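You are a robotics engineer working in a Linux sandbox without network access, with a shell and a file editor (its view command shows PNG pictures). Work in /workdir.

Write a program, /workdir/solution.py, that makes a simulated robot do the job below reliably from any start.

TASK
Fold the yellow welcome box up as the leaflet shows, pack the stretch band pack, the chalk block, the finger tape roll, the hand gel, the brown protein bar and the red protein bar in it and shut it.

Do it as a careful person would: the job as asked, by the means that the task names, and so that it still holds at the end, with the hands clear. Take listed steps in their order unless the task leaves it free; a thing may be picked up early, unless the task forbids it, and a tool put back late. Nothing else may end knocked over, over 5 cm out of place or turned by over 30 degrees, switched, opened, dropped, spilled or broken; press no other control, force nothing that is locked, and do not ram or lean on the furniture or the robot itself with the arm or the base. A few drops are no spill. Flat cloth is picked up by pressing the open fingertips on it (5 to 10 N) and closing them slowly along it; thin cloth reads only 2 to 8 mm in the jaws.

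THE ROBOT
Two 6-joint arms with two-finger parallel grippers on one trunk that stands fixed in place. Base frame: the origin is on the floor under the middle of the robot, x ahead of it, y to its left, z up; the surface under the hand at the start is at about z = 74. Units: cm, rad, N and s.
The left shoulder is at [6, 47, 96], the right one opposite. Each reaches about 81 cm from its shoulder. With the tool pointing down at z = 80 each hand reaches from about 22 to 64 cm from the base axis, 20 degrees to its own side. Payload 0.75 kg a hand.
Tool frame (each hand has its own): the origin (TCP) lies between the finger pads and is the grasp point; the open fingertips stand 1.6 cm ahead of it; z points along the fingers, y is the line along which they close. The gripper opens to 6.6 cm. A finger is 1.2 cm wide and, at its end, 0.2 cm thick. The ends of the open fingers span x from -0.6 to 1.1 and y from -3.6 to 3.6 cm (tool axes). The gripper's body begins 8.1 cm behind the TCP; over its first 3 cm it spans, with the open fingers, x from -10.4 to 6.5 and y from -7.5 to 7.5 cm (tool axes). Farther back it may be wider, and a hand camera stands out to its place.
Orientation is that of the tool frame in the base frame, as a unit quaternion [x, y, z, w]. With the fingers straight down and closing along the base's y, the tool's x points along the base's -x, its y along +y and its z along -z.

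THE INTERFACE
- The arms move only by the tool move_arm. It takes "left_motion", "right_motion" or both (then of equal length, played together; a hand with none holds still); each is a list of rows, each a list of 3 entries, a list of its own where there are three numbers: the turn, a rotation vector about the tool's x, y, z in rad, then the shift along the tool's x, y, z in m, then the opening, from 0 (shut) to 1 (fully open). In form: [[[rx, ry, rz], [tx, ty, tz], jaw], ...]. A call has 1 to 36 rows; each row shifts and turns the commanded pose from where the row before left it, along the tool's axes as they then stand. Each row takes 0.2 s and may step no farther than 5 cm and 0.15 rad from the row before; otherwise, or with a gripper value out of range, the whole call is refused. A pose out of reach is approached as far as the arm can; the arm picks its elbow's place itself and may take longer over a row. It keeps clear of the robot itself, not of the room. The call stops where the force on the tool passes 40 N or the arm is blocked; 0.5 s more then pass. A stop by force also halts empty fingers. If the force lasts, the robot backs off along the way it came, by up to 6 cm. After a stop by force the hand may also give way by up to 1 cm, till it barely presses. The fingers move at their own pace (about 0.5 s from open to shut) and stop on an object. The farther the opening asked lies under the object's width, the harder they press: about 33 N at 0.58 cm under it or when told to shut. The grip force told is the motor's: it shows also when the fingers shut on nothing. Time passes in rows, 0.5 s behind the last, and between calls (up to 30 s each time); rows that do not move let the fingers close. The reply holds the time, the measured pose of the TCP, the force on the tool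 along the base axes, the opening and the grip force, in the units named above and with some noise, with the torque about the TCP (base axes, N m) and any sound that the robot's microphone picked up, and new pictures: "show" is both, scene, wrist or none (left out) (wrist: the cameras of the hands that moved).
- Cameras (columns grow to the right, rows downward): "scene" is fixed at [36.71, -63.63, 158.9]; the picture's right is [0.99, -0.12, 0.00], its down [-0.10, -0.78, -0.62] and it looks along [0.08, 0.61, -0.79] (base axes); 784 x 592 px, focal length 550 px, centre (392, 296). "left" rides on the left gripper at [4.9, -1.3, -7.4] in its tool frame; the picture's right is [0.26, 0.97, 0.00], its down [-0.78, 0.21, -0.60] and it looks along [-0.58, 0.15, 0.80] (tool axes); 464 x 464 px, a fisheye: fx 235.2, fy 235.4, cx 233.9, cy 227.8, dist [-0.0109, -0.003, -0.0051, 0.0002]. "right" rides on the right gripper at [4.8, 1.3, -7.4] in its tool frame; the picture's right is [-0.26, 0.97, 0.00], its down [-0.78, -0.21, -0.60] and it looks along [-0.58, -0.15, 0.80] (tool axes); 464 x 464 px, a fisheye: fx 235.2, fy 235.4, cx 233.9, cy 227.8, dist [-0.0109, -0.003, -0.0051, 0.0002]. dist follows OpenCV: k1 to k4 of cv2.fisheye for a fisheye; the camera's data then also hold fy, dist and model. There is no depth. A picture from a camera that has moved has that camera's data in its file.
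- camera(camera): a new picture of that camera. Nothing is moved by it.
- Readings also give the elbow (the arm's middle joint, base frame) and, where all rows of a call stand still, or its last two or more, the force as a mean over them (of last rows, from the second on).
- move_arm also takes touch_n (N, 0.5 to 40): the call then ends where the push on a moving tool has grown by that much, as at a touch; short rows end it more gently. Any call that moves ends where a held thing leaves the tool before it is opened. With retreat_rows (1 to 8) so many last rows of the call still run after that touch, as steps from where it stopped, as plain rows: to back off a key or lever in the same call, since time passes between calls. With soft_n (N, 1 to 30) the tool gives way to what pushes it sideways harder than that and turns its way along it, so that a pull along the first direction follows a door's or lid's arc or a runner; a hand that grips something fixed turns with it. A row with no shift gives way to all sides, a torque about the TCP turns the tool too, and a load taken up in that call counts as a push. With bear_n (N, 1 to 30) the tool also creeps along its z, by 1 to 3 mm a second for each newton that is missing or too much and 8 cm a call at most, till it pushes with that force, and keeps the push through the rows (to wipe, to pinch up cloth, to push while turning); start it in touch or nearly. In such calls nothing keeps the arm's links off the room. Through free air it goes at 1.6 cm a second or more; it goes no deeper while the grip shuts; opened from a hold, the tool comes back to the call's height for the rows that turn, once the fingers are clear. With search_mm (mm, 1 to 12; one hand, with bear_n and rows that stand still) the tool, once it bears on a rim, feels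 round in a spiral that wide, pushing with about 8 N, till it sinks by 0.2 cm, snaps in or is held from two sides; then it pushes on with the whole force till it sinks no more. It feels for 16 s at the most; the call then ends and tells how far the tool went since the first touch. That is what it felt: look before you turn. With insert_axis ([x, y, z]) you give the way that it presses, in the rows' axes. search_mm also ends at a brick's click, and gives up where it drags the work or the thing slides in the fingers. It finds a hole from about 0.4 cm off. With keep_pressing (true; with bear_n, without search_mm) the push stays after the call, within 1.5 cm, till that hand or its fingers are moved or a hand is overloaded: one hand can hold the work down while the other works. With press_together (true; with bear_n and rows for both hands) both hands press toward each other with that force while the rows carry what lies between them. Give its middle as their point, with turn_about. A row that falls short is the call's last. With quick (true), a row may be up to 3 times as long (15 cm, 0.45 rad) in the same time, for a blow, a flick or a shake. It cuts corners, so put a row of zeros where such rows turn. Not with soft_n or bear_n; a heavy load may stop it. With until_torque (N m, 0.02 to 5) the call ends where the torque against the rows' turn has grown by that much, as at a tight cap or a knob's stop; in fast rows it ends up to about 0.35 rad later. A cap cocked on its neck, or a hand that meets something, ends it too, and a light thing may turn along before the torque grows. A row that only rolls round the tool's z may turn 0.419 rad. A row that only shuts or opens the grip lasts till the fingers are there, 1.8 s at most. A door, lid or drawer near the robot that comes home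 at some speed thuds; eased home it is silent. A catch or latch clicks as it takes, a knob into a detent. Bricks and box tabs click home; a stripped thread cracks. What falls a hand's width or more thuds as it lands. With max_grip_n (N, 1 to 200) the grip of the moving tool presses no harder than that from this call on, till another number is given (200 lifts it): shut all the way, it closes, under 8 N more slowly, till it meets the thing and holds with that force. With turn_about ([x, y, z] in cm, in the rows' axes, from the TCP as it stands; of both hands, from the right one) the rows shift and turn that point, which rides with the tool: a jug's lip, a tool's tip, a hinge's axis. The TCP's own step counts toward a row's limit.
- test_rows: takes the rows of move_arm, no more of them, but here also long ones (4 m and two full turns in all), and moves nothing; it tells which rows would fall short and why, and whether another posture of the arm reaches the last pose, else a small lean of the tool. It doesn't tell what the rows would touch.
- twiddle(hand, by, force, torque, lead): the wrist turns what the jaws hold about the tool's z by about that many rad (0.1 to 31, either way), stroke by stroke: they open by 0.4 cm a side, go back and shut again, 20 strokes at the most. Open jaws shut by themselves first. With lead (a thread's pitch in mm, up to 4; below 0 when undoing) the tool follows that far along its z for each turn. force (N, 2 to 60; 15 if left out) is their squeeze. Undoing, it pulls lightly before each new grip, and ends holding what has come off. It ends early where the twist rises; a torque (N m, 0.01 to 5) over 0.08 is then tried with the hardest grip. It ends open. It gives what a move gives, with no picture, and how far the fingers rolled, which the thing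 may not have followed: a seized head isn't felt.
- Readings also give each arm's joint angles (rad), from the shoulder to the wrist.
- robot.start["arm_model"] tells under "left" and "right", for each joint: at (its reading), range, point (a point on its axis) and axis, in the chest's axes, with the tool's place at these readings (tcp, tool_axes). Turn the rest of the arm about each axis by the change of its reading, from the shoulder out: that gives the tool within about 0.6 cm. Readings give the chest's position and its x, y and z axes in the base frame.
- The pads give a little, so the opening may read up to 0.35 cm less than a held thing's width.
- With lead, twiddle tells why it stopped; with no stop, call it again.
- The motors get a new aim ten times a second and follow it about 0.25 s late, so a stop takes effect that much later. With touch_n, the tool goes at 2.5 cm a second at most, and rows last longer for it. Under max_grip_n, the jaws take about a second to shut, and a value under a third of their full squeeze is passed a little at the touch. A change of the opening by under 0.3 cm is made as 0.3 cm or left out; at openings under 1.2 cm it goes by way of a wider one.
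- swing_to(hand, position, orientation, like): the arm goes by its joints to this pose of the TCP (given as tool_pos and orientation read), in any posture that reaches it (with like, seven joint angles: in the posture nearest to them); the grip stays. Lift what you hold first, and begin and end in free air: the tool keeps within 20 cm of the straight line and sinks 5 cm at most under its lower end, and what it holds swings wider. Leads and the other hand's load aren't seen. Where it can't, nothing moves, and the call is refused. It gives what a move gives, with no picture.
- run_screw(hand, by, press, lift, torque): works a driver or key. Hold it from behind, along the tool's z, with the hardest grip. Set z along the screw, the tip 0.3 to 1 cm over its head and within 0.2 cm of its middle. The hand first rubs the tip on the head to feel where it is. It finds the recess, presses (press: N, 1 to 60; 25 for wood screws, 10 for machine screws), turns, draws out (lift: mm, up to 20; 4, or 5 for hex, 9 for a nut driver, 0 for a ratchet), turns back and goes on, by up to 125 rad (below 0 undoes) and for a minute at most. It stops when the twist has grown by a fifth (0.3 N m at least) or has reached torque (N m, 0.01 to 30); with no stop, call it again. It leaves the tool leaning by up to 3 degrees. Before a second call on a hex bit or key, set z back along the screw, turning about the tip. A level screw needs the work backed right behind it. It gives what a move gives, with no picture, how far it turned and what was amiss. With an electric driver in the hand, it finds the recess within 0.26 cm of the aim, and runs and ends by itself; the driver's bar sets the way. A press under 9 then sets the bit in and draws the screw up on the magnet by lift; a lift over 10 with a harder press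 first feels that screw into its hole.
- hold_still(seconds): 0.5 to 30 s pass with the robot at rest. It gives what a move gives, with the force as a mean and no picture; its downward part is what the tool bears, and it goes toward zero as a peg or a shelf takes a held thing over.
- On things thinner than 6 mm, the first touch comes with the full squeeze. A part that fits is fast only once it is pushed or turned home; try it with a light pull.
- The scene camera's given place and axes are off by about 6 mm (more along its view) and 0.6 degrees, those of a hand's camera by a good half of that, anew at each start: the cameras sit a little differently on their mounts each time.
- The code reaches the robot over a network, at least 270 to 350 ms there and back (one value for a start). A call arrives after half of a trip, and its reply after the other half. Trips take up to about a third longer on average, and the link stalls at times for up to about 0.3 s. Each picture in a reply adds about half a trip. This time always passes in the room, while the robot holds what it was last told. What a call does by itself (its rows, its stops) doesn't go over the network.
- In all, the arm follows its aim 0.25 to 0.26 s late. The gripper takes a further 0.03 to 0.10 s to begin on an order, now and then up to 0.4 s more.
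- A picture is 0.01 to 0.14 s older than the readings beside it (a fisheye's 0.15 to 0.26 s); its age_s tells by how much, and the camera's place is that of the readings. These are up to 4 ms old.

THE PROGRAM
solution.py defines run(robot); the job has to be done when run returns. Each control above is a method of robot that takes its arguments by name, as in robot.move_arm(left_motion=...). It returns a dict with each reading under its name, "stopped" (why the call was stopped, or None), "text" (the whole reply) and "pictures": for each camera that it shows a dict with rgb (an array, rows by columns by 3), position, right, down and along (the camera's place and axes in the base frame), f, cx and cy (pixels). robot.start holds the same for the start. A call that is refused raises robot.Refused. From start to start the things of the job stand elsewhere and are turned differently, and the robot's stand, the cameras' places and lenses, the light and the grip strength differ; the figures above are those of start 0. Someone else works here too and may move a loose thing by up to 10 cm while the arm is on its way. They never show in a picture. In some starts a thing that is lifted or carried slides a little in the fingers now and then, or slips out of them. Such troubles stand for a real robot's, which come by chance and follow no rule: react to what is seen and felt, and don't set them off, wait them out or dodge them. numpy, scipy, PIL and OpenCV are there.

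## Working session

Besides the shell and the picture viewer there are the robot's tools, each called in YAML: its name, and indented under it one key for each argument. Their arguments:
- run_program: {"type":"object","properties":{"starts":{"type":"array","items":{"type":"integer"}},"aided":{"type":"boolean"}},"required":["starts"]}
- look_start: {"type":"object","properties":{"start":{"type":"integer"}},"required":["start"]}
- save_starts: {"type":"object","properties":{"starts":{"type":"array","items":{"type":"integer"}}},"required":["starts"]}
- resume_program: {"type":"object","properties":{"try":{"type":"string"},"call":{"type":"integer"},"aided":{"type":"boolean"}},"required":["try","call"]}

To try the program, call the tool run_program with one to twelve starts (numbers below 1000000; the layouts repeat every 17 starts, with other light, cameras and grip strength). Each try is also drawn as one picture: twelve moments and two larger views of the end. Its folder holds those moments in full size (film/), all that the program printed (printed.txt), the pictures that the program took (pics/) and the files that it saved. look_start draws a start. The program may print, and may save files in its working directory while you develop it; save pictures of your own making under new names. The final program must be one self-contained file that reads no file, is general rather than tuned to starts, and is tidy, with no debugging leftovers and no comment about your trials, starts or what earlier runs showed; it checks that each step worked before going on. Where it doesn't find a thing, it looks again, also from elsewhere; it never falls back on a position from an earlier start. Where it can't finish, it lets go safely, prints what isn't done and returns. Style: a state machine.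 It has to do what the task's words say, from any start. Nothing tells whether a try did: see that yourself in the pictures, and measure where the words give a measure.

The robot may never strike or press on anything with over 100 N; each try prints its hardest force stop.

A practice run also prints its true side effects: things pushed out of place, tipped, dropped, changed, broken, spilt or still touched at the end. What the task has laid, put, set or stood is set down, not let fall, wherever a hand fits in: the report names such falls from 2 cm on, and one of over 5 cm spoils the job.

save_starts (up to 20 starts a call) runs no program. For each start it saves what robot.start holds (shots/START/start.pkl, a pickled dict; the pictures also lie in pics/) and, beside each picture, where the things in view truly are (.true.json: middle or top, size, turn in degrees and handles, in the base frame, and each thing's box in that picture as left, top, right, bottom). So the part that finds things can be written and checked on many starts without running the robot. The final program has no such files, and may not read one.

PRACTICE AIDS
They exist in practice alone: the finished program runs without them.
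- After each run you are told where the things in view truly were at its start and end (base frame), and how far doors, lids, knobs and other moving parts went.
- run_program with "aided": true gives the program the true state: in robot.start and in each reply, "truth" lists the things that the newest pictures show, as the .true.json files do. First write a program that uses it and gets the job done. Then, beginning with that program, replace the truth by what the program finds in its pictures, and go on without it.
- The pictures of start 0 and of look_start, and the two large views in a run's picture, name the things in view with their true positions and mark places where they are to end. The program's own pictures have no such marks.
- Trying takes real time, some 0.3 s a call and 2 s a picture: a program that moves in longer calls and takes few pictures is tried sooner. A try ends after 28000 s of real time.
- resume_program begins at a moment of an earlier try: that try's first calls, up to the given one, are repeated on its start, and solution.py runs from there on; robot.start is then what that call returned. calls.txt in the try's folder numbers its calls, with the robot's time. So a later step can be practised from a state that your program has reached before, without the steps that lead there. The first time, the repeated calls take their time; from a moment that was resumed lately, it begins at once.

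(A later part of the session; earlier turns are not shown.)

run_program:
  starts: [193,195,196,197,198,199,200,201,202,203,204,205]

```text
start 193: the program ran to its end; ended at 1685 s after 709 calls; force stops 1, the hardest at 40 N; side effects: none; picture: runs/128_start193/film.png
truly, at the start (base frame, cm): yellow welcome box middle [27.8, -27.5, 74.1], turned 130.0 degrees; stretch band pack middle [58.0, 0.4, 75.0], turned -52.0 degrees; yellow welcome box inside top [27.7, -27.6, 74.3], turned 130.0 degrees; chalk block middle [53.7, -7.7, 75.1], turned -145.0 degrees; finger tape roll middle [64.0, -9.6, 75.2], turned -128.0 degrees; hand gel middle [52.1, -18.4, 75.0], turned -43.0 degrees; brown protein bar middle [38.8, -1.3, 74.9], turned -34.0 degrees; red protein bar middle [45.5, 1.5, 74.9], turned -38.0 degrees; yellow welcome box front wall middle [36.5, -20.1, 74.1], turned to -0.0 degrees (shut 90.0, open 0.0); yellow welcome box wall top middle [38.9, -18.1, 74.1], turned to -0.0 degrees (shut 90.0, open 0.0); yellow welcome box left front ear middle [45.0, -30.5, 74.1], turned to -0.0 degrees (shut 90.0, open 0.0); yellow welcome box inner wall middle [41.2, -16.2, 74.1], turned to -0.0 degrees (shut 90.0, open 0.0); yellow welcome box left side middle [36.4, -37.7, 74.1], turned to 0.0 degrees (shut 90.0, open 0.0); yellow welcome box right front ear middle [27.8, -10.0, 74.1], turned to -0.0 degrees (shut 90.0, open 0.0); yellow welcome box right side middle [19.1, -17.2, 74.1], turned to 0.0 degrees (shut 90.0, open 0.0); yellow welcome box back wall middle [19.0, -34.8, 74.1], turned to -0.0 degrees (shut 90.0, open 0.0)
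truly, at the end (base frame, cm): yellow welcome box inside top [37.9, -1.7, 74.3], turned 177.0 degrees; yellow welcome box wall top middle [38.4, 6.8, 79.7], turned to 84.7 degrees (shut 90.0, open 0.0); yellow welcome box front wall middle [38.4, 7.1, 76.9], turned to 89.5 degrees (shut 90.0, open 0.0); yellow welcome box inner wall middle [38.4, 6.4, 77.0], turned to 94.5 degrees (shut 90.0, open 0.0); yellow welcome box lid flap middle [38.3, 6.0, 76.7], turned to 85.5 degrees (shut 90.0, open 0.0); box leaflet middle [59.7, -46.4, 87.3], turned -145.0 degrees; yellow welcome box lid middle [37.9, -2.2, 79.3], turned to 94.3 degrees (shut 90.0, open 0.0); yellow welcome box right side middle [27.3, -1.0, 76.9], turned to 90.4 degrees (shut 90.0, open 0.0); yellow welcome box right lid wing middle [27.9, -1.5, 77.2], turned to 93.9 degrees (shut 90.0, open 0.0); yellow welcome box back wall middle [37.5, -10.3, 76.9], turned to 87.8 degrees (shut 90.0, open 0.0); dumbbell bar middle [62.6, 18.0, 76.1], turned 44.0 degrees; yellow welcome box left lid wing middle [48.1, -2.5, 77.2], turned to 91.3 degrees (shut 90.0, open 0.0); yellow welcome box left side middle [48.6, -2.1, 76.9], turned to 90.6 degrees (shut 90.0, open 0.0); star collar middle [64.7, 7.4, 74.9], turned -101.0 degrees
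truly, parts that move: yellow welcome box front wall turns from 90 (shut) to 0 (open) degrees: -0 at the start, -0.1 to 90.6 on the way, 89.5 at the end; yellow welcome box wall top turns from 90 (shut) to 0 (open) degrees: -0 at the start, -0.3 to 98.2 on the way, 84.7 at the end; yellow welcome box left front ear turns from 90 (shut) to 0 (open) degrees: -0 at the start, -72.1 to 150.6 on the way, 89.6 at the end; yellow welcome box inner wall turns from 90 (shut) to 0 (open) degrees: -0 at the start, -0 to 109.7 on the way, 94.5 at the end; yellow welcome box left side turns from 90 (shut) to 0 (open) degrees: 0 at the start, 0 to 159 on the way, 90.6 at the end; yellow welcome box right front ear turns from 90 (shut) to 0 (open) degrees: -0 at the start, -53.5 to 150.2 on the way, 89.6 at the end; yellow welcome box right side turns from 90 (shut) to 0 (open) degrees: 0 at the start, 0 to 153.3 on the way, 90.4 at the end; yellow welcome box back wall turns from 90 (shut) to 0 (open) degrees: -0 at the start, -0.6 to 90.4 on the way, 87.8 at the end
crease_lid_flaps: an arm was stopped
The box is folded, packed and shut.

start 195: the program ran to its end; ended at 1049 s after 438 calls; force stops 0; side effects: none; picture: runs/128_start195/film.png
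truly, at the start (base frame, cm): yellow welcome box middle [43.6, -0.5, 74.1], turned 166.0 degrees; stretch band pack middle [48.9, 32.4, 75.0], turned -4.0 degrees; yellow welcome box inside top [43.5, -0.6, 74.3], turned 166.0 degrees; chalk block middle [46.0, 25.7, 75.1], turned -91.0 degrees; finger tape roll middle [63.7, 31.4, 75.2], turned -91.0 degrees; hand gel middle [55.2, 24.8, 75.0], turned -8.0 degrees; brown protein bar middle [32.6, 24.9, 74.9], turned 7.0 degrees; red protein bar middle [35.8, 32.0, 74.9], turned -12.0 degrees; dumbbell bar middle [36.5, 52.0, 76.1], turned 89.0 degrees; yellow welcome box right side middle [30.6, 2.8, 74.1], turned to 0.0 degrees (shut 90.0, open 0.0); star collar middle [45.5, 46.0, 74.9], turned -56.0 degrees; yellow welcome box right back ear middle [27.9, -8.2, 74.1], turned to 0.0 degrees (shut 90.0, open 0.0); medium green plate middle [56.5, 44.9, 79.6], turned 0.0 degrees; small yellow plate middle [56.5, 40.5, 78.6], turned 0.0 degrees; large red plate middle [56.5, 49.3, 80.3], turned 0.0 degrees; yellow welcome box back wall middle [40.8, -11.6, 74.1], turned to -0.0 degrees (shut 90.0, open 0.0)
truly, at the end (base frame, cm): yellow welcome box inside top [40.8, 4.0, 74.3], turned 179.0 degrees; yellow welcome box wall top middle [40.9, 12.5, 79.7], turned to 84.2 degrees (shut 90.0, open 0.0); star collar middle [45.5, 46.0, 74.9], turned -56.0 degrees; dumbbell bar middle [36.5, 52.0, 76.1], turned 89.0 degrees; yellow welcome box front wall middle [40.9, 12.8, 76.9], turned to 89.5 degrees (shut 90.0, open 0.0); yellow welcome box inner wall middle [40.9, 12.1, 77.0], turned to 95.0 degrees (shut 90.0, open 0.0); yellow welcome box lid flap middle [40.9, 11.7, 77.4], turned to 87.6 degrees (shut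 90.0, open 0.0); small yellow plate middle [56.5, 40.5, 78.6], turned 0.0 degrees; medium green plate middle [56.5, 44.9, 79.6], turned 0.0 degrees; large red plate middle [56.5, 49.3, 80.3], turned 0.0 degrees; yellow welcome box back wall middle [40.7, -4.6, 76.9], turned to 87.7 degrees (shut 90.0, open 0.0); yellow welcome box right lid wing middle [30.7, 3.9, 77.5], turned to 92.0 degrees (shut 90.0, open 0.0); yellow welcome box right side middle [30.1, 4.3, 76.9], turned to 89.9 degrees (shut 90.0, open 0.0); yellow welcome box lid middle [40.8, 3.4, 79.7], turned to 92.2 degrees (shut 90.0, open 0.0); star collar middle [45.5, 57.0, 74.9], turned -90.0 degrees; large red plate middle [56.5, 53.7, 80.3], turned 0.0 degrees
truly, parts that move: yellow welcome box right side turns from 90 (shut) to 0 (open) degrees: 0 at the start, 0 to 151.8 on the way, 89.9 at the end; yellow welcome box right back ear turns from 90 (shut) to 0 (open) degrees: 0 at the start, -47.9 to 147.9 on the way, 89.5 at the end; yellow welcome box back wall turns from 90 (shut) to 0 (open) degrees: -0 at the start, -0.3 to 90.5 on the way, 87.7 at the end; yellow welcome box lid flap turns from 90 (shut) to 0 (open) degrees: 0 at the start, 0 to 117.6 on the way, 87.6 at the end; yellow welcome box lid turns from 90 (shut) to 0 (open) degrees: 0 at the start, -0.2 to 92.2 on the way, 92.2 at the end; yellow welcome box right lid wing turns from 90 (shut) to 0 (open) degrees: 0 at the start, 0 to 156 on the way, 92 at the end; yellow welcome box left lid wing turns from 90 (shut) to 0 (open) degrees: 0 at the start, 0 to 160.8 on the way, 94.7 at the end; yellow welcome box front wall turns from 90 (shut) to 0 (open) degrees: -0 at the start, -0.1 to 90 on the way, 89.5 at the end
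The box is folded, packed and shut.

start 196: the program ran to its end; ended at 1097 s after 455 calls; force stops 0; side effects: none; picture: runs/128_start196/film.png
truly, at the start (base frame, cm): yellow welcome box middle [44.1, -3.3, 74.1], turned 172.0 degrees; stretch band pack middle [48.9, 32.7, 75.0], turned 0.0 degrees; yellow welcome box inside top [44.0, -3.5, 74.3], turned 172.0 degrees; chalk block middle [47.9, 25.7, 75.1], turned -93.0 degrees; finger tape roll middle [61.7, 34.5, 75.2], turned -74.0 degrees; hand gel middle [61.6, 24.9, 75.0], turned -11.0 degrees; brown protein bar middle [36.1, 23.7, 74.9], turned 6.0 degrees; red protein bar middle [36.7, 33.8, 74.9], turned 6.0 degrees; yellow welcome box right side middle [30.8, -1.5, 74.1], turned to 0.0 degrees (shut 90.0, open 0.0); yellow welcome box right front ear middle [32.3, 9.6, 74.1], turned to -0.0 degrees (shut 90.0, open 0.0); yellow welcome box right back ear middle [29.3, -12.7, 74.1], turned to 0.0 degrees (shut 90.0, open 0.0); small yellow plate middle [56.5, 40.5, 78.6], turned 0.0 degrees; star collar middle [45.5, 46.0, 74.9], turned -56.0 degrees; medium green plate middle [56.5, 44.9, 79.6], turned 0.0 degrees; yellow welcome box front wall middle [45.6, 8.0, 74.1], turned to -0.0 degrees (shut 90.0, open 0.0); dumbbell bar middle [36.5, 52.0, 76.1], turned 89.0 degrees
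truly, at the end (base frame, cm): yellow welcome box inside top [41.5, 3.3, 74.3], turned 178.0 degrees; yellow welcome box wall top middle [41.7, 11.8, 79.7], turned to 83.7 degrees (shut 90.0, open 0.0); star collar middle [45.5, 46.0, 74.9], turned -56.0 degrees; yellow welcome box front wall middle [41.8, 12.1, 76.9], turned to 89.5 degrees (shut 90.0, open 0.0); dumbbell bar middle [36.5, 52.0, 76.1], turned 89.0 degrees; yellow welcome box inner wall middle [41.7, 11.4, 77.0], turned to 95.6 degrees (shut 90.0, open 0.0); yellow welcome box lid flap middle [41.7, 10.9, 77.4], turned to 87.6 degrees (shut 90.0, open 0.0); small yellow plate middle [56.5, 40.5, 78.6], turned 0.0 degrees; medium green plate middle [56.5, 44.9, 79.6], turned 0.0 degrees; large red plate middle [56.5, 49.3, 80.3], turned 0.0 degrees; yellow welcome box right lid wing middle [31.4, 3.4, 77.5], turned to 92.6 degrees (shut 90.0, open 0.0); yellow welcome box right side middle [30.8, 3.8, 76.9], turned to 89.9 degrees (shut 90.0, open 0.0); yellow welcome box back wall middle [41.2, -5.3, 76.9], turned to 87.7 degrees (shut 90.0, open 0.0); yellow welcome box lid middle [41.5, 2.7, 79.7], turned to 92.1 degrees (shut 90.0, open 0.0); star collar middle [45.5, 57.0, 74.9], turned -90.0 degrees; large red plate middle [56.5, 53.7, 80.3], turned 0.0 degrees
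truly, parts that move: yellow welcome box right side turns from 90 (shut) to 0 (open) degrees: 0 at the start, 0 to 152.2 on the way, 89.9 at the end; yellow welcome box right front ear turns from 90 (shut) to 0 (open) degrees: -0 at the start, -49.3 to 150 on the way, 89.6 at the end; yellow welcome box right back ear turns from 90 (shut) to 0 (open) degrees: 0 at the start, -49.3 to 148.5 on the way, 89.5 at the end; yellow welcome box front wall turns from 90 (shut) to 0 (open) degrees: -0 at the start, -0.1 to 90.4 on the way, 89.5 at the end; yellow welcome box lid flap turns from 90 (shut) to 0 (open) degrees: 0 at the start, 0 to 115.4 on the way, 87.6 at the end; yellow welcome box right lid wing turns from 90 (shut) to 0 (open) degrees: 0 at the start, 0 to 157.2 on the way, 92.6 at the end; yellow welcome box lid turns from 90 (shut) to 0 (open) degrees: 0 at the start, -0.2 to 92.1 on the way, 92.1 at the end; yellow welcome box back wall turns from 90 (shut) to 0 (open) degrees: -0 at the start, -0.1 to 90.5 on the way, 87.7 at the end
pack: the chalk block has moved
The box is folded, packed and shut.

start 197: the program ran to its end; ended at 1140 s after 481 calls; force stops 0; side effects: none; picture: runs/128_start197/film.png
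truly, at the start (base frame, cm): yellow welcome box middle [41.7, 0.0, 74.1], turned -157.0 degrees; stretch band pack middle [48.4, 33.2, 75.0], turned 3.0 degrees; yellow welcome box inside top [41.8, -0.1, 74.3], turned -157.0 degrees; chalk block middle [45.5, 26.0, 75.1], turned -97.0 degrees; finger tape roll middle [59.5, 31.9, 75.2], turned -92.0 degrees; hand gel middle [55.0, 24.2, 75.0], turned 7.0 degrees; brown protein bar middle [32.7, 26.4, 74.9], turned -17.0 degrees; red protein bar middle [34.9, 34.2, 74.9], turned -5.0 degrees; yellow welcome box right front ear middle [25.0, 5.3, 74.1], turned to -0.0 degrees (shut 90.0, open 0.0); yellow welcome box right side middle [29.3, -5.1, 74.1], turned to 0.0 degrees (shut 90.0, open 0.0); yellow welcome box front wall middle [37.3, 10.6, 74.1], turned to -0.0 degrees (shut 90.0, open 0.0); yellow welcome box wall top middle [36.1, 13.4, 74.1], turned to -0.0 degrees (shut 90.0, open 0.0); yellow welcome box inner wall middle [35.0, 16.2, 74.1], turned to -0.0 degrees (shut 90.0, open 0.0); yellow welcome box right back ear middle [33.7, -15.5, 74.1], turned to 0.0 degrees (shut 90.0, open 0.0); dumbbell bar middle [36.5, 52.0, 76.1], turned 89.0 degrees; star collar middle [45.5, 46.0, 74.9], turned -56.0 degrees
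truly, at the end (base frame, cm): yellow welcome box inside top [39.9, 4.5, 74.3], turned -180.0 degrees; yellow welcome box wall top middle [39.8, 13.0, 79.7], turned to 84.3 degrees (shut 90.0, open 0.0); yellow welcome box front wall middle [39.8, 13.3, 76.9], turned to 89.5 degrees (shut 90.0, open 0.0); dumbbell bar middle [36.5, 52.0, 76.1], turned 89.0 degrees; yellow welcome box inner wall middle [39.8, 12.6, 77.0], turned to 95.0 degrees (shut 90.0, open 0.0); yellow welcome box lid flap middle [39.8, 12.2, 77.4], turned to 87.7 degrees (shut 90.0, open 0.0); star collar middle [45.5, 46.0, 74.9], turned -56.0 degrees; small yellow plate middle [56.5, 40.5, 78.6], turned 0.0 degrees; medium green plate middle [56.5, 44.9, 79.6], turned 0.0 degrees; yellow welcome box right lid wing middle [29.8, 4.2, 77.5], turned to 92.3 degrees (shut 90.0, open 0.0); yellow welcome box right side middle [29.2, 4.6, 76.9], turned to 90.0 degrees (shut 90.0, open 0.0); yellow welcome box lid middle [39.9, 3.9, 79.7], turned to 92.1 degrees (shut 90.0, open 0.0); large red plate middle [56.5, 49.3, 80.3], turned 0.0 degrees; yellow welcome box back wall middle [40.0, -4.1, 76.9], turned to 87.7 degrees (shut 90.0, open 0.0); star collar middle [45.5, 57.0, 74.9], turned -90.0 degrees; large red plate middle [56.5, 53.7, 80.3], turned 0.0 degrees
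truly, parts that move: yellow welcome box right front ear turns from 90 (shut) to 0 (open) degrees: -0 at the start, -50.1 to 149.9 on the way, 89.6 at the end; yellow welcome box right side turns from 90 (shut) to 0 (open) degrees: 0 at the start, 0 to 152.4 on the way, 90 at the end; yellow welcome box front wall turns from 90 (shut) to 0 (open) degrees: -0 at the start, -0.1 to 90 on the way, 89.5 at the end; yellow welcome box wall top turns from 90 (shut) to 0 (open) degrees: -0 at the start, -0 to 97.3 on the way, 84.3 at the end; yellow welcome box inner wall turns from 90 (shut) to 0 (open) degrees: -0 at the start, -0 to 109.7 on the way, 95 at the end; yellow welcome box right back ear turns from 90 (shut) to 0 (open) degrees: 0 at the start, -50.1 to 148.2 on the way, 89.5 at the end; yellow welcome box right lid wing turns from 90 (shut) to 0 (open) degrees: 0 at the start, 0 to 156.8 on the way, 92.3 at the end; yellow welcome box lid turns from 90 (shut) to 0 (open) degrees: 0 at the start, -1.2 to 92.1 on the way, 92.1 at the end
pack: the chalk block has moved
The box is folded, packed and shut.

start 198: the program ran to its end; ended at 1141 s after 482 calls; force stops 0; side effects: none; picture: runs/128_start198/film.png
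truly, at the start (base frame, cm): yellow welcome box middle [41.0, -3.5, 74.1], turned 167.0 degrees; stretch band pack middle [49.1, 32.9, 75.0], turned 14.0 degrees; yellow welcome box inside top [41.0, -3.7, 74.3], turned 167.0 degrees; chalk block middle [47.5, 22.2, 75.1], turned -65.0 degrees; finger tape roll middle [59.7, 35.1, 75.2], turned -83.0 degrees; hand gel middle [57.9, 25.6, 75.0], turned 10.0 degrees; brown protein bar middle [33.8, 22.7, 74.9], turned 10.0 degrees; red protein bar middle [34.6, 33.3, 74.9], turned 13.0 degrees; yellow welcome box right side middle [28.0, -0.4, 74.1], turned to 0.0 degrees (shut 90.0, open 0.0); yellow welcome box right back ear middle [25.4, -11.3, 74.1], turned to 0.0 degrees (shut 90.0, open 0.0); yellow welcome box right front ear middle [30.6, 10.6, 74.1], turned to -0.0 degrees (shut 90.0, open 0.0); yellow welcome box back wall middle [38.4, -14.6, 74.1], turned to -0.0 degrees (shut 90.0, open 0.0); yellow welcome box front wall middle [43.7, 7.6, 74.1], turned to -0.0 degrees (shut 90.0, open 0.0); dumbbell bar middle [36.5, 52.0, 76.1], turned 89.0 degrees; star collar middle [45.5, 46.0, 74.9], turned -56.0 degrees; yellow welcome box right lid wing middle [23.7, -22.7, 74.1], turned to 0.0 degrees (shut 90.0, open 0.0)
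truly, at the end (base frame, cm): yellow welcome box middle [40.7, 4.5, 74.1], turned 180.0 degrees; yellow welcome box inside top [40.7, 4.3, 74.3], turned 180.0 degrees; yellow welcome box wall top middle [40.7, 12.8, 79.7], turned to 85.4 degrees (shut 90.0, open 0.0); yellow welcome box front wall middle [40.7, 13.2, 76.9], turned to 89.5 degrees (shut 90.0, open 0.0); star collar middle [45.5, 46.0, 74.9], turned -56.0 degrees; yellow welcome box inner wall middle [40.7, 12.5, 77.0], turned to 93.9 degrees (shut 90.0, open 0.0); dumbbell bar middle [36.5, 52.0, 76.1], turned 89.0 degrees; yellow welcome box lid flap middle [40.7, 12.0, 76.7], turned to 85.4 degrees (shut 90.0, open 0.0); small yellow plate middle [56.5, 40.5, 78.6], turned 0.0 degrees; medium green plate middle [56.5, 44.9, 79.6], turned 0.0 degrees; yellow welcome box right side middle [30.0, 4.5, 76.9], turned to 89.8 degrees (shut 90.0, open 0.0); large red plate middle [56.5, 49.3, 80.3], turned 0.0 degrees; yellow welcome box right lid wing middle [30.5, 4.1, 77.2], turned to 90.9 degrees (shut 90.0, open 0.0); yellow welcome box lid middle [40.7, 3.8, 79.3], turned to 94.5 degrees (shut 90.0, open 0.0); yellow welcome box back wall middle [40.7, -4.3, 76.9], turned to 87.9 degrees (shut 90.0, open 0.0); large red plate middle [56.5, 53.7, 80.3], turned 0.0 degrees
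truly, parts that move: yellow welcome box right side turns from 90 (shut) to 0 (open) degrees: 0 at the start, 0 to 152.4 on the way, 89.8 at the end; yellow welcome box right back ear turns from 90 (shut) to 0 (open) degrees: 0 at the start, -50.3 to 148.6 on the way, 89.5 at the end; yellow welcome box right front ear turns from 90 (shut) to 0 (open) degrees: -0 at the start, -50.3 to 149.5 on the way, 89.6 at the end; yellow welcome box back wall turns from 90 (shut) to 0 (open) degrees: -0 at the start, -0.1 to 90.5 on the way, 87.9 at the end; yellow welcome box front wall turns from 90 (shut) to 0 (open) degrees: -0 at the start, -0.1 to 90.3 on the way, 89.5 at the end; yellow welcome box right lid wing turns from 90 (shut) to 0 (open) degrees: 0 at the start, 0 to 154.7 on the way, 90.9 at the end; yellow welcome box lid flap turns from 90 (shut) to 0 (open) degrees: 0 at the start, 0 to 119.1 on the way, 85.4 at the end; yellow welcome box lid turns from 90 (shut) to 0 (open) degrees: 0 at the start, -1.1 to 94.5 on the way, 94.5 at the end
pack: the stretch band pack has moved
pack: an arm was stopped
The box is folded, packed and shut.

start 199: the program ran to its end; ended at 1113 s after 453 calls; force stops 0; side effects: none; picture: runs/128_start199/film.png
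truly, at the start (base frame, cm): yellow welcome box middle [39.9, -2.0, 74.1], turned -169.0 degrees; stretch band pack middle [46.4, 34.9, 75.0], turned 7.0 degrees; yellow welcome box inside top [39.9, -2.2, 74.3], turned -169.0 degrees; chalk block middle [46.8, 24.5, 75.1], turned -88.0 degrees; finger tape roll middle [58.7, 34.5, 75.2], turned -88.0 degrees; hand gel middle [55.7, 25.5, 75.0], turned -17.0 degrees; brown protein bar middle [34.8, 27.7, 74.9], turned 4.0 degrees; red protein bar middle [33.5, 34.1, 74.9], turned 2.0 degrees; dumbbell bar middle [36.5, 52.0, 76.1], turned 89.0 degrees; star collar middle [45.5, 46.0, 74.9], turned -56.0 degrees; large red plate middle [56.5, 49.3, 80.3], turned 0.0 degrees; medium green plate middle [56.5, 44.9, 79.6], turned 0.0 degrees; star collar middle [45.5, 57.0, 74.9], turned -90.0 degrees; large red plate middle [56.5, 53.7, 80.3], turned 0.0 degrees; small yellow plate middle [56.5, 40.5, 78.6], turned 0.0 degrees; yellow welcome box right side middle [26.7, -4.5, 74.1], turned to 0.0 degrees (shut 90.0, open 0.0)
truly, at the end (base frame, cm): yellow welcome box inside top [41.5, 4.8, 74.3], turned -179.0 degrees; yellow welcome box wall top middle [41.3, 13.3, 79.7], turned to 84.7 degrees (shut 90.0, open 0.0); star collar middle [45.5, 46.0, 74.9], turned -56.0 degrees; yellow welcome box front wall middle [41.3, 13.7, 76.9], turned to 89.5 degrees (shut 90.0, open 0.0); dumbbell bar middle [36.5, 52.0, 76.1], turned 89.0 degrees; yellow welcome box inner wall middle [41.3, 13.0, 77.0], turned to 95.0 degrees (shut 90.0, open 0.0); yellow welcome box lid flap middle [41.4, 12.5, 77.2], turned to 86.5 degrees (shut 90.0, open 0.0); small yellow plate middle [56.5, 40.5, 78.6], turned 0.0 degrees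; medium green plate middle [56.5, 44.9, 79.6], turned 0.0 degrees; large red plate middle [56.5, 49.3, 80.3], turned 0.0 degrees; yellow welcome box right side middle [30.8, 4.8, 76.9], turned to 90.0 degrees (shut 90.0, open 0.0); yellow welcome box right lid wing middle [31.3, 4.5, 77.4], turned to 90.3 degrees (shut 90.0, open 0.0); yellow welcome box lid middle [41.5, 4.3, 79.6], turned to 92.8 degrees (shut 90.0, open 0.0); star collar middle [45.5, 57.0, 74.9], turned -90.0 degrees; yellow welcome box back wall middle [41.6, -3.8, 76.9], turned to 87.7 degrees (shut 90.0, open 0.0); large red plate middle [56.5, 53.7, 80.3], turned 0.0 degrees
truly, parts that move: yellow welcome box right side turns from 90 (shut) to 0 (open) degrees: 0 at the start, 0 to 153.4 on the way, 90 at the end; yellow welcome box right lid wing turns from 90 (shut) to 0 (open) degrees: 0 at the start, 0 to 153.7 on the way, 90.3 at the end; yellow welcome box lid flap turns from 90 (shut) to 0 (open) degrees: 0 at the start, 0 to 119.5 on the way, 86.5 at the end; yellow welcome box lid turns from 90 (shut) to 0 (open) degrees: 0 at the start, -1.1 to 92.8 on the way, 92.8 at the end; yellow welcome box right back ear turns from 90 (shut) to 0 (open) degrees: 0 at the start, -53.6 to 147.9 on the way, 89.5 at the end; yellow welcome box back wall turns from 90 (shut) to 0 (open) degrees: -0 at the start, -0.4 to 90.4 on the way, 87.7 at the end; yellow welcome box front wall turns from 90 (shut) to 0 (open) degrees: -0 at the start, -0.1 to 90 on the way, 89.5 at the end; yellow welcome box left side turns from 90 (shut) to 0 (open) degrees: 0 at the start, 0 to 151.6 on the way, 89.9 at the end
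pack: the finger tape roll has moved
The box is folded, packed and shut.

start 200: the program ran to its end; ended at 1060 s after 437 calls; force stops 0; side effects: none; picture: runs/128_start200/film.png
truly, at the start (base frame, cm): yellow welcome box middle [40.7, -0.6, 74.1], turned -170.0 degrees; stretch band pack middle [47.5, 32.7, 75.0], turned -12.0 degrees; yellow welcome box inside top [40.7, -0.8, 74.3], turned -170.0 degrees; chalk block middle [47.0, 25.0, 75.1], turned -93.0 degrees; finger tape roll middle [56.8, 32.7, 75.2], turned -96.0 degrees; hand gel middle [59.8, 21.4, 75.0], turned -12.0 degrees; brown protein bar middle [33.4, 25.0, 74.9], turned 11.0 degrees; red protein bar middle [33.7, 34.6, 74.9], turned 9.0 degrees; yellow welcome box right side middle [27.4, -2.9, 74.1], turned to 0.0 degrees (shut 90.0, open 0.0); yellow welcome box right front ear middle [25.5, 8.2, 74.1], turned to -0.0 degrees (shut 90.0, open 0.0); dumbbell bar middle [36.5, 52.0, 76.1], turned 89.0 degrees; yellow welcome box right back ear middle [29.4, -14.0, 74.1], turned to 0.0 degrees (shut 90.0, open 0.0); yellow welcome box front wall middle [38.7, 10.7, 74.1], turned to -0.0 degrees (shut 90.0, open 0.0); star collar middle [45.5, 46.0, 74.9], turned -56.0 degrees; yellow welcome box wall top middle [38.2, 13.7, 74.1], turned to -0.0 degrees (shut 90.0, open 0.0); yellow welcome box back wall middle [42.6, -11.9, 74.1], turned to -0.0 degrees (shut 90.0, open 0.0)
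truly, at the end (base frame, cm): yellow welcome box inside top [41.2, 4.0, 74.3], turned 179.0 degrees; yellow welcome box wall top middle [41.4, 12.5, 79.7], turned to 84.9 degrees (shut 90.0, open 0.0); yellow welcome box front wall middle [41.4, 12.9, 76.9], turned to 89.5 degrees (shut 90.0, open 0.0); star collar middle [45.5, 46.0, 74.9], turned -56.0 degrees; yellow welcome box inner wall middle [41.4, 12.1, 77.0], turned to 94.3 degrees (shut 90.0, open 0.0); yellow welcome box lid flap middle [41.4, 11.7, 76.7], turned to 85.5 degrees (shut 90.0, open 0.0); dumbbell bar middle [36.5, 52.0, 76.1], turned 89.0 degrees; small yellow plate middle [56.5, 40.5, 78.6], turned 0.0 degrees; medium green plate middle [56.5, 44.9, 79.6], turned 0.0 degrees; yellow welcome box right side middle [30.6, 4.3, 76.9], turned to 89.8 degrees (shut 90.0, open 0.0); large red plate middle [56.5, 49.3, 80.3], turned 0.0 degrees; yellow welcome box right lid wing middle [31.1, 3.9, 77.2], turned to 92.0 degrees (shut 90.0, open 0.0); yellow welcome box lid middle [41.2, 3.5, 79.3], turned to 94.4 degrees (shut 90.0, open 0.0); yellow welcome box back wall middle [41.1, -4.6, 76.9], turned to 87.9 degrees (shut 90.0, open 0.0); large red plate middle [56.5, 53.7, 80.3], turned 0.0 degrees; yellow welcome box left side middle [51.9, 4.0, 76.9], turned to 89.7 degrees (shut 90.0, open 0.0)
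truly, parts that move: yellow welcome box right side turns from 90 (shut) to 0 (open) degrees: 0 at the start, 0 to 153.1 on the way, 89.8 at the end; yellow welcome box right front ear turns from 90 (shut) to 0 (open) degrees: -0 at the start, -52.6 to 149.9 on the way, 89.6 at the end; yellow welcome box right back ear turns from 90 (shut) to 0 (open) degrees: 0 at the start, -52.5 to 148.3 on the way, 89.5 at the end; yellow welcome box front wall turns from 90 (shut) to 0 (open) degrees: -0 at the start, -0.1 to 90.5 on the way, 89.5 at the end; yellow welcome box wall top turns from 90 (shut) to 0 (open) degrees: -0 at the start, -0 to 97.9 on the way, 84.9 at the end; yellow welcome box back wall turns from 90 (shut) to 0 (open) degrees: -0 at the start, -0.1 to 90.4 on the way, 87.9 at the end; yellow welcome box right lid wing turns from 90 (shut) to 0 (open) degrees: 0 at the start, 0 to 156.3 on the way, 92 at the end; yellow welcome box lid flap turns from 90 (shut) to 0 (open) degrees: 0 at the start, 0 to 119.2 on the way, 85.5 at the end
The box is folded, packed and shut.

start 201: the program ran to its end; ended at 1150 s after 460 calls; force stops 0; side effects: none; picture: runs/128_start201/film.png
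truly, at the start (base frame, cm): yellow welcome box middle [44.4, -2.9, 74.1], turned -168.0 degrees; stretch band pack middle [45.8, 32.7, 75.0], turned -11.0 degrees; yellow welcome box inside top [44.4, -3.0, 74.3], turned -168.0 degrees; chalk block middle [45.2, 23.0, 75.1], turned -72.0 degrees; finger tape roll middle [58.2, 30.2, 75.2], turned -73.0 degrees; hand gel middle [61.4, 20.6, 75.0], turned -16.0 degrees; brown protein bar middle [33.4, 24.6, 74.9], turned 20.0 degrees; red protein bar middle [33.3, 34.0, 74.9], turned 11.0 degrees; dumbbell bar middle [36.5, 52.0, 76.1], turned 89.0 degrees; star collar middle [45.5, 46.0, 74.9], turned -56.0 degrees; medium green plate middle [56.5, 44.9, 79.6], turned 0.0 degrees; large red plate middle [56.5, 49.3, 80.3], turned 0.0 degrees; small yellow plate middle [56.5, 40.5, 78.6], turned 0.0 degrees; large red plate middle [56.5, 53.7, 80.3], turned 0.0 degrees; star collar middle [45.5, 57.0, 74.9], turned -90.0 degrees; yellow welcome box right side middle [31.2, -5.7, 74.1], turned to 0.0 degrees (shut 90.0, open 0.0)
truly, at the end (base frame, cm): yellow welcome box inside top [40.6, 3.8, 74.3], turned 180.0 degrees; yellow welcome box wall top middle [40.6, 12.3, 79.7], turned to 84.2 degrees (shut 90.0, open 0.0); star collar middle [45.5, 46.0, 74.9], turned -56.0 degrees; yellow welcome box front wall middle [40.6, 12.7, 76.9], turned to 89.5 degrees (shut 90.0, open 0.0); dumbbell bar middle [36.5, 52.0, 76.1], turned 89.0 degrees; yellow welcome box inner wall middle [40.6, 11.9, 77.0], turned to 95.0 degrees (shut 90.0, open 0.0); yellow welcome box lid flap middle [40.6, 11.5, 77.1], turned to 86.9 degrees (shut 90.0, open 0.0); small yellow plate middle [56.5, 40.5, 78.6], turned 0.0 degrees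; medium green plate middle [56.5, 44.9, 79.6], turned 0.0 degrees; large red plate middle [56.5, 49.3, 80.3], turned 0.0 degrees; yellow welcome box right side middle [29.9, 4.0, 76.9], turned to 89.9 degrees (shut 90.0, open 0.0); yellow welcome box right lid wing middle [30.4, 3.6, 77.4], turned to 91.2 degrees (shut 90.0, open 0.0); yellow welcome box back wall middle [40.5, -4.8, 76.9], turned to 87.7 degrees (shut 90.0, open 0.0); yellow welcome box lid middle [40.6, 3.3, 79.6], turned to 92.9 degrees (shut 90.0, open 0.0); star collar middle [45.5, 57.0, 74.9], turned -90.0 degrees; large red plate middle [56.5, 53.7, 80.3], turned 0.0 degrees
truly, parts that move: yellow welcome box right side turns from 90 (shut) to 0 (open) degrees: 0 at the start, 0 to 151.4 on the way, 89.9 at the end; yellow welcome box right lid wing turns from 90 (shut) to 0 (open) degrees: 0 at the start, 0 to 155.1 on the way, 91.2 at the end; yellow welcome box right back ear turns from 90 (shut) to 0 (open) degrees: 0 at the start, -46.7 to 149.7 on the way, 89.5 at the end; yellow welcome box lid turns from 90 (shut) to 0 (open) degrees: 0 at the start, -1 to 92.9 on the way, 92.9 at the end; yellow welcome box lid flap turns from 90 (shut) to 0 (open) degrees: 0 at the start, 0 to 119.5 on the way, 86.9 at the end; yellow welcome box front wall turns from 90 (shut) to 0 (open) degrees: -0 at the start, -0.1 to 90.5 on the way, 89.5 at the end; yellow welcome box wall top turns from 90 (shut) to 0 (open) degrees: -0 at the start, -0 to 98.2 on the way, 84.2 at the end; yellow welcome box back wall turns from 90 (shut) to 0 (open) degrees: -0 at the start, -0.1 to 90.5 on the way, 87.7 at the end
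The box is folded, packed and shut.

start 202: the program ran to its end; ended at 1102 s after 467 calls; force stops 0; side effects: none; picture: runs/128_start202/film.png
truly, at the start (base frame, cm): yellow welcome box middle [43.1, -2.2, 74.1], turned 180.0 degrees; stretch band pack middle [49.1, 32.2, 75.0], turned -7.0 degrees; yellow welcome box inside top [43.1, -2.4, 74.3], turned 180.0 degrees; chalk block middle [47.5, 23.5, 75.1], turned -77.0 degrees; finger tape roll middle [59.0, 34.5, 75.2], turned -85.0 degrees; hand gel middle [59.7, 23.9, 75.0], turned 19.0 degrees; brown protein bar middle [33.2, 21.9, 74.9], turned 8.0 degrees; red protein bar middle [33.4, 32.0, 74.9], turned 13.0 degrees; yellow welcome box right side middle [29.7, -2.2, 74.1], turned to 0.0 degrees (shut 90.0, open 0.0); yellow welcome box right front ear middle [29.8, 9.0, 74.1], turned to -0.0 degrees (shut 90.0, open 0.0); yellow welcome box right back ear middle [29.7, -13.5, 74.1], turned to 0.0 degrees (shut 90.0, open 0.0); yellow welcome box front wall middle [43.2, 9.2, 74.1], turned to -0.0 degrees (shut 90.0, open 0.0); yellow welcome box back wall middle [43.1, -13.7, 74.1], turned to -0.0 degrees (shut 90.0, open 0.0); star collar middle [45.5, 46.0, 74.9], turned -56.0 degrees; small yellow plate middle [56.5, 40.5, 78.6], turned 0.0 degrees; yellow welcome box wall top middle [43.2, 12.3, 74.1], turned to -0.0 degrees (shut 90.0, open 0.0)
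truly, at the end (base frame, cm): yellow welcome box inside top [40.9, 3.8, 74.3], turned -180.0 degrees; yellow welcome box wall top middle [40.8, 12.3, 79.7], turned to 83.5 degrees (shut 90.0, open 0.0); star collar middle [45.5, 46.0, 74.9], turned -56.0 degrees; dumbbell bar middle [36.5, 52.0, 76.1], turned 89.0 degrees; yellow welcome box front wall middle [40.8, 12.7, 76.9], turned to 89.5 degrees (shut 90.0, open 0.0); yellow welcome box inner wall middle [40.8, 12.0, 77.0], turned to 95.7 degrees (shut 90.0, open 0.0); yellow welcome box lid flap middle [40.8, 11.5, 77.4], turned to 87.8 degrees (shut 90.0, open 0.0); small yellow plate middle [56.5, 40.5, 78.6], turned 0.0 degrees; medium green plate middle [56.5, 44.9, 79.6], turned 0.0 degrees; large red plate middle [56.5, 49.3, 80.3], turned 0.0 degrees; yellow welcome box lid middle [40.9, 3.3, 79.7], turned to 92.0 degrees (shut 90.0, open 0.0); yellow welcome box right lid wing middle [30.7, 3.6, 77.5], turned to 91.4 degrees (shut 90.0, open 0.0); yellow welcome box back wall middle [40.9, -4.8, 76.9], turned to 87.8 degrees (shut 90.0, open 0.0); yellow welcome box right side middle [30.2, 3.9, 76.9], turned to 89.3 degrees (shut 90.0, open 0.0); star collar middle [45.5, 57.0, 74.9], turned -90.0 degrees; large red plate middle [56.5, 53.7, 80.3], turned 0.0 degrees
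truly, parts that move: yellow welcome box right side turns from 90 (shut) to 0 (open) degrees: 0 at the start, 0 to 153 on the way, 89.3 at the end; yellow welcome box right front ear turns from 90 (shut) to 0 (open) degrees: -0 at the start, -52.2 to 149.5 on the way, 89.6 at the end; yellow welcome box right back ear turns from 90 (shut) to 0 (open) degrees: 0 at the start, -52.2 to 148.1 on the way, 89.7 at the end; yellow welcome box front wall turns from 90 (shut) to 0 (open) degrees: -0 at the start, -0.1 to 90.3 on the way, 89.5 at the end; yellow welcome box back wall turns from 90 (shut) to 0 (open) degrees: -0 at the start, -0.1 to 90.5 on the way, 87.8 at the end; yellow welcome box wall top turns from 90 (shut) to 0 (open) degrees: -0 at the start, -0 to 97.9 on the way, 83.5 at the end; yellow welcome box right lid wing turns from 90 (shut) to 0 (open) degrees: 0 at the start, 0 to 155.1 on the way, 91.4 at the end; yellow welcome box lid flap turns from 90 (shut) to 0 (open) degrees: 0 at the start, 0 to 116.9 on the way, 87.8 at the end
pack: an arm was stopped
The box is folded, packed and shut.

start 203: the program ran to its end; ended at 1155 s after 494 calls; force stops 0; side effects: none; picture: runs/128_start203/film.png
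truly, at the start (base frame, cm): yellow welcome box middle [44.6, -0.1, 74.1], turned -163.0 degrees; stretch band pack middle [49.7, 33.5, 75.0], turned 4.0 degrees; yellow welcome box inside top [44.6, -0.3, 74.3], turned -163.0 degrees; chalk block middle [45.5, 26.5, 75.1], turned -96.0 degrees; finger tape roll middle [59.8, 29.1, 75.2], turned -82.0 degrees; hand gel middle [54.5, 22.5, 75.0], turned 5.0 degrees; brown protein bar middle [33.7, 23.1, 74.9], turned 20.0 degrees; red protein bar middle [35.0, 31.8, 74.9], turned -14.0 degrees; yellow welcome box right side middle [31.7, -4.0, 74.1], turned to 0.0 degrees (shut 90.0, open 0.0); yellow welcome box right front ear middle [28.5, 6.8, 74.1], turned to -0.0 degrees (shut 90.0, open 0.0); yellow welcome box front wall middle [41.3, 10.8, 74.1], turned to -0.0 degrees (shut 90.0, open 0.0); yellow welcome box right back ear middle [35.0, -14.7, 74.1], turned to 0.0 degrees (shut 90.0, open 0.0); yellow welcome box wall top middle [40.4, 13.8, 74.1], turned to -0.0 degrees (shut 90.0, open 0.0); yellow welcome box back wall middle [47.9, -11.0, 74.1], turned to -0.0 degrees (shut 90.0, open 0.0); yellow welcome box inner wall middle [39.5, 16.7, 74.1], turned to -0.0 degrees (shut 90.0, open 0.0); medium green plate middle [56.5, 44.9, 79.6], turned 0.0 degrees
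truly, at the end (base frame, cm): yellow welcome box inside top [40.8, 3.5, 74.3], turned -180.0 degrees; yellow welcome box wall top middle [40.8, 12.1, 79.7], turned to 84.2 degrees (shut 90.0, open 0.0); yellow welcome box front wall middle [40.8, 12.4, 76.9], turned to 89.5 degrees (shut 90.0, open 0.0); star collar middle [45.5, 46.0, 74.9], turned -56.0 degrees; yellow welcome box inner wall middle [40.8, 11.7, 77.0], turned to 95.1 degrees (shut 90.0, open 0.0); dumbbell bar middle [36.5, 52.0, 76.1], turned 89.0 degrees; yellow welcome box lid flap middle [40.8, 11.2, 77.2], turned to 87.0 degrees (shut 90.0, open 0.0); small yellow plate middle [56.5, 40.5, 78.6], turned 0.0 degrees; medium green plate middle [56.5, 44.9, 79.6], turned 0.0 degrees; large red plate middle [56.5, 49.3, 80.3], turned 0.0 degrees; yellow welcome box lid middle [40.8, 3.0, 79.6], turned to 92.8 degrees (shut 90.0, open 0.0); yellow welcome box right side middle [30.2, 3.6, 76.9], turned to 89.8 degrees (shut 90.0, open 0.0); yellow welcome box right lid wing middle [30.7, 3.2, 77.4], turned to 91.4 degrees (shut 90.0, open 0.0); yellow welcome box back wall middle [40.9, -5.1, 76.9], turned to 87.7 degrees (shut 90.0, open 0.0); star collar middle [45.5, 57.0, 74.9], turned -90.0 degrees; large red plate middle [56.5, 53.7, 80.3], turned 0.0 degrees
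truly, parts that move: yellow welcome box right side turns from 90 (shut) to 0 (open) degrees: 0 at the start, 0 to 151 on the way, 89.8 at the end; yellow welcome box right front ear turns from 90 (shut) to 0 (open) degrees: -0 at the start, -45 to 149.9 on the way, 89.6 at the end; yellow welcome box front wall turns from 90 (shut) to 0 (open) degrees: -0 at the start, -0.1 to 90.5 on the way, 89.5 at the end; yellow welcome box right back ear turns from 90 (shut) to 0 (open) degrees: 0 at the start, -44.9 to 149.1 on the way, 89.5 at the end; yellow welcome box wall top turns from 90 (shut) to 0 (open) degrees: -0 at the start, -0 to 98 on the way, 84.2 at the end; yellow welcome box back wall turns from 90 (shut) to 0 (open) degrees: -0 at the start, -0.1 to 90.4 on the way, 87.7 at the end; yellow welcome box inner wall turns from 90 (shut) to 0 (open) degrees: -0 at the start, -0 to 109.6 on the way, 95.1 at the end; yellow welcome box right lid wing turns from 90 (shut) to 0 (open) degrees: 0 at the start, 0 to 155.3 on the way, 91.4 at the end
pack: the stretch band pack has moved
The box is folded, packed and shut.

start 204: the program ran to its end; ended at 1141 s after 469 calls; force stops 0; side effects: none; picture: runs/128_start204/film.png
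truly, at the start (base frame, cm): yellow welcome box middle [43.5, -4.7, 74.1], turned 175.0 degrees; stretch band pack middle [49.8, 33.3, 75.0], turned 0.0 degrees; yellow welcome box inside top [43.4, -4.9, 74.3], turned 175.0 degrees; chalk block middle [46.4, 23.7, 75.1], turned -64.0 degrees; finger tape roll middle [63.5, 34.5, 75.2], turned -74.0 degrees; hand gel middle [57.1, 26.1, 75.0], turned -20.0 degrees; brown protein bar middle [32.9, 22.7, 74.9], turned -3.0 degrees; red protein bar middle [36.6, 33.2, 74.9], turned -24.0 degrees; yellow welcome box right side middle [30.1, -3.5, 74.1], turned to 0.0 degrees (shut 90.0, open 0.0); yellow welcome box right front ear middle [31.2, 7.7, 74.1], turned to -0.0 degrees (shut 90.0, open 0.0); yellow welcome box right back ear middle [29.1, -14.7, 74.1], turned to 0.0 degrees (shut 90.0, open 0.0); yellow welcome box front wall middle [44.6, 6.6, 74.1], turned to -0.0 degrees (shut 90.0, open 0.0); yellow welcome box wall top middle [44.8, 9.7, 74.1], turned to -0.0 degrees (shut 90.0, open 0.0); yellow welcome box back wall middle [42.4, -16.1, 74.1], turned to -0.0 degrees (shut 90.0, open 0.0); yellow welcome box inner wall middle [45.1, 12.7, 74.1], turned to -0.0 degrees (shut 90.0, open 0.0); yellow welcome box right lid wing middle [29.0, -26.1, 74.1], turned to 0.0 degrees (shut 90.0, open 0.0)
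truly, at the end (base frame, cm): yellow welcome box inside top [40.8, 3.7, 74.3], turned -179.0 degrees; yellow welcome box wall top middle [40.7, 12.2, 79.7], turned to 83.8 degrees (shut 90.0, open 0.0); star collar middle [45.5, 46.0, 74.9], turned -56.0 degrees; yellow welcome box front wall middle [40.7, 12.5, 76.9], turned to 89.5 degrees (shut 90.0, open 0.0); yellow welcome box inner wall middle [40.7, 11.8, 77.0], turned to 95.5 degrees (shut 90.0, open 0.0); yellow welcome box lid flap middle [40.7, 11.3, 77.4], turned to 87.6 degrees (shut 90.0, open 0.0); small yellow plate middle [56.5, 40.5, 78.6], turned 0.0 degrees; medium green plate middle [56.5, 44.9, 79.6], turned 0.0 degrees; large red plate middle [56.5, 49.3, 80.3], turned 0.0 degrees; yellow welcome box back wall middle [40.9, -4.9, 76.9], turned to 87.7 degrees (shut 90.0, open 0.0); yellow welcome box right lid wing middle [30.7, 3.3, 77.5], turned to 92.1 degrees (shut 90.0, open 0.0); yellow welcome box right side middle [30.1, 3.7, 76.9], turned to 89.8 degrees (shut 90.0, open 0.0); yellow welcome box lid middle [40.8, 3.1, 79.7], turned to 92.2 degrees (shut 90.0, open 0.0); star collar middle [45.5, 57.0, 74.9], turned -90.0 degrees; large red plate middle [56.5, 53.7, 80.3], turned 0.0 degrees; yellow welcome box left side middle [51.4, 4.0, 76.9], turned to 89.6 degrees (shut 90.0, open 0.0)
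truly, parts that move: yellow welcome box right side turns from 90 (shut) to 0 (open) degrees: 0 at the start, 0 to 153.8 on the way, 89.8 at the end; yellow welcome box right front ear turns from 90 (shut) to 0 (open) degrees: -0 at the start, -55.1 to 149.8 on the way, 89.6 at the end; yellow welcome box right back ear turns from 90 (shut) to 0 (open) degrees: 0 at the start, -55.1 to 150.6 on the way, 89.5 at the end; yellow welcome box front wall turns from 90 (shut) to 0 (open) degrees: -0 at the start, -0.1 to 90.4 on the way, 89.5 at the end; yellow welcome box wall top turns from 90 (shut) to 0 (open) degrees: -0 at the start, -0 to 98 on the way, 83.8 at the end; yellow welcome box back wall turns from 90 (shut) to 0 (open) degrees: -0 at the start, -0.1 to 90.5 on the way, 87.7 at the end; yellow welcome box inner wall turns from 90 (shut) to 0 (open) degrees: -0 at the start, -0 to 109.7 on the way, 95.5 at the end; yellow welcome box right lid wing turns from 90 (shut) to 0 (open) degrees: 0 at the start, 0 to 156.2 on the way, 92.1 at the end
The box is folded, packed and shut.

start 205: the program ran to its end; ended at 1142 s after 474 calls; force stops 0; side effects: none; picture: runs/128_start205/film.png
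truly, at the start (base frame, cm): yellow welcome box middle [39.5, -3.4, 74.1], turned -168.0 degrees; stretch band pack middle [46.1, 37.8, 75.0], turned -4.0 degrees; yellow welcome box inside top [39.6, -3.6, 74.3], turned -168.0 degrees; chalk block middle [45.5, 25.7, 75.1], turned -115.0 degrees; finger tape roll middle [57.6, 28.9, 75.2], turned -113.0 degrees; hand gel middle [54.5, 21.0, 75.0], turned 3.0 degrees; brown protein bar middle [34.0, 22.1, 74.9], turned 14.0 degrees; red protein bar middle [34.3, 32.2, 74.9], turned -16.0 degrees; yellow welcome box right side middle [26.4, -6.3, 74.1], turned to 0.0 degrees (shut 90.0, open 0.0); yellow welcome box front wall middle [37.1, 7.8, 74.1], turned to -0.0 degrees (shut 90.0, open 0.0); yellow welcome box back wall middle [42.0, -14.6, 74.1], turned to -0.0 degrees (shut 90.0, open 0.0); yellow welcome box right front ear middle [24.0, 4.7, 74.1], turned to -0.0 degrees (shut 90.0, open 0.0); yellow welcome box right back ear middle [28.8, -17.3, 74.1], turned to 0.0 degrees (shut 90.0, open 0.0); yellow welcome box wall top middle [36.5, 10.8, 74.1], turned to -0.0 degrees (shut 90.0, open 0.0); yellow welcome box inner wall middle [35.8, 13.7, 74.1], turned to -0.0 degrees (shut 90.0, open 0.0); yellow welcome box left side middle [52.6, -0.6, 74.1], turned to 0.0 degrees (shut 90.0, open 0.0)
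truly, at the end (base frame, cm): yellow welcome box inside top [40.9, 4.8, 74.3], turned -180.0 degrees; yellow welcome box wall top middle [40.8, 13.3, 79.7], turned to 84.7 degrees (shut 90.0, open 0.0); yellow welcome box front wall middle [40.8, 13.6, 76.9], turned to 89.5 degrees (shut 90.0, open 0.0); star collar middle [45.5, 46.0, 74.9], turned -56.0 degrees; yellow welcome box inner wall middle [40.8, 12.9, 77.0], turned to 94.5 degrees (shut 90.0, open 0.0); dumbbell bar middle [36.5, 52.0, 76.1], turned 89.0 degrees; yellow welcome box lid flap middle [40.8, 12.4, 76.7], turned to 85.4 degrees (shut 90.0, open 0.0); small yellow plate middle [56.5, 40.5, 78.6], turned 0.0 degrees; medium green plate middle [56.5, 44.9, 79.6], turned 0.0 degrees; large red plate middle [56.5, 49.3, 80.3], turned 0.0 degrees; yellow welcome box right side middle [30.2, 4.9, 76.9], turned to 89.9 degrees (shut 90.0, open 0.0); yellow welcome box lid middle [40.9, 4.2, 79.3], turned to 94.4 degrees (shut 90.0, open 0.0); yellow welcome box right lid wing middle [30.7, 4.5, 77.2], turned to 92.1 degrees (shut 90.0, open 0.0); yellow welcome box back wall middle [40.9, -3.8, 76.9], turned to 87.9 degrees (shut 90.0, open 0.0); large red plate middle [56.5, 53.7, 80.3], turned 0.0 degrees; yellow welcome box left side middle [51.5, 4.9, 76.9], turned to 89.8 degrees (shut 90.0, open 0.0)
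truly, parts that move: yellow welcome box right side turns from 90 (shut) to 0 (open) degrees: 0 at the start, 0 to 153.1 on the way, 89.9 at the end; yellow welcome box front wall turns from 90 (shut) to 0 (open) degrees: -0 at the start, -0.1 to 90.5 on the way, 89.5 at the end; yellow welcome box back wall turns from 90 (shut) to 0 (open) degrees: -0 at the start, -0.1 to 90.5 on the way, 87.9 at the end; yellow welcome box right front ear turns from 90 (shut) to 0 (open) degrees: -0 at the start, -52.8 to 149.7 on the way, 89.6 at the end; yellow welcome box right back ear turns from 90 (shut) to 0 (open) degrees: 0 at the start, -52.7 to 149.2 on the way, 89.5 at the end; yellow welcome box wall top turns from 90 (shut) to 0 (open) degrees: -0 at the start, -0 to 98 on the way, 84.7 at the end; yellow welcome box inner wall turns from 90 (shut) to 0 (open) degrees: -0 at the start, -0 to 109.6 on the way, 94.5 at the end; yellow welcome box left side turns from 90 (shut) to 0 (open) degrees: 0 at the start, 0 to 151.9 on the way, 89.8 at the end
The box is folded, packed and shut.
```

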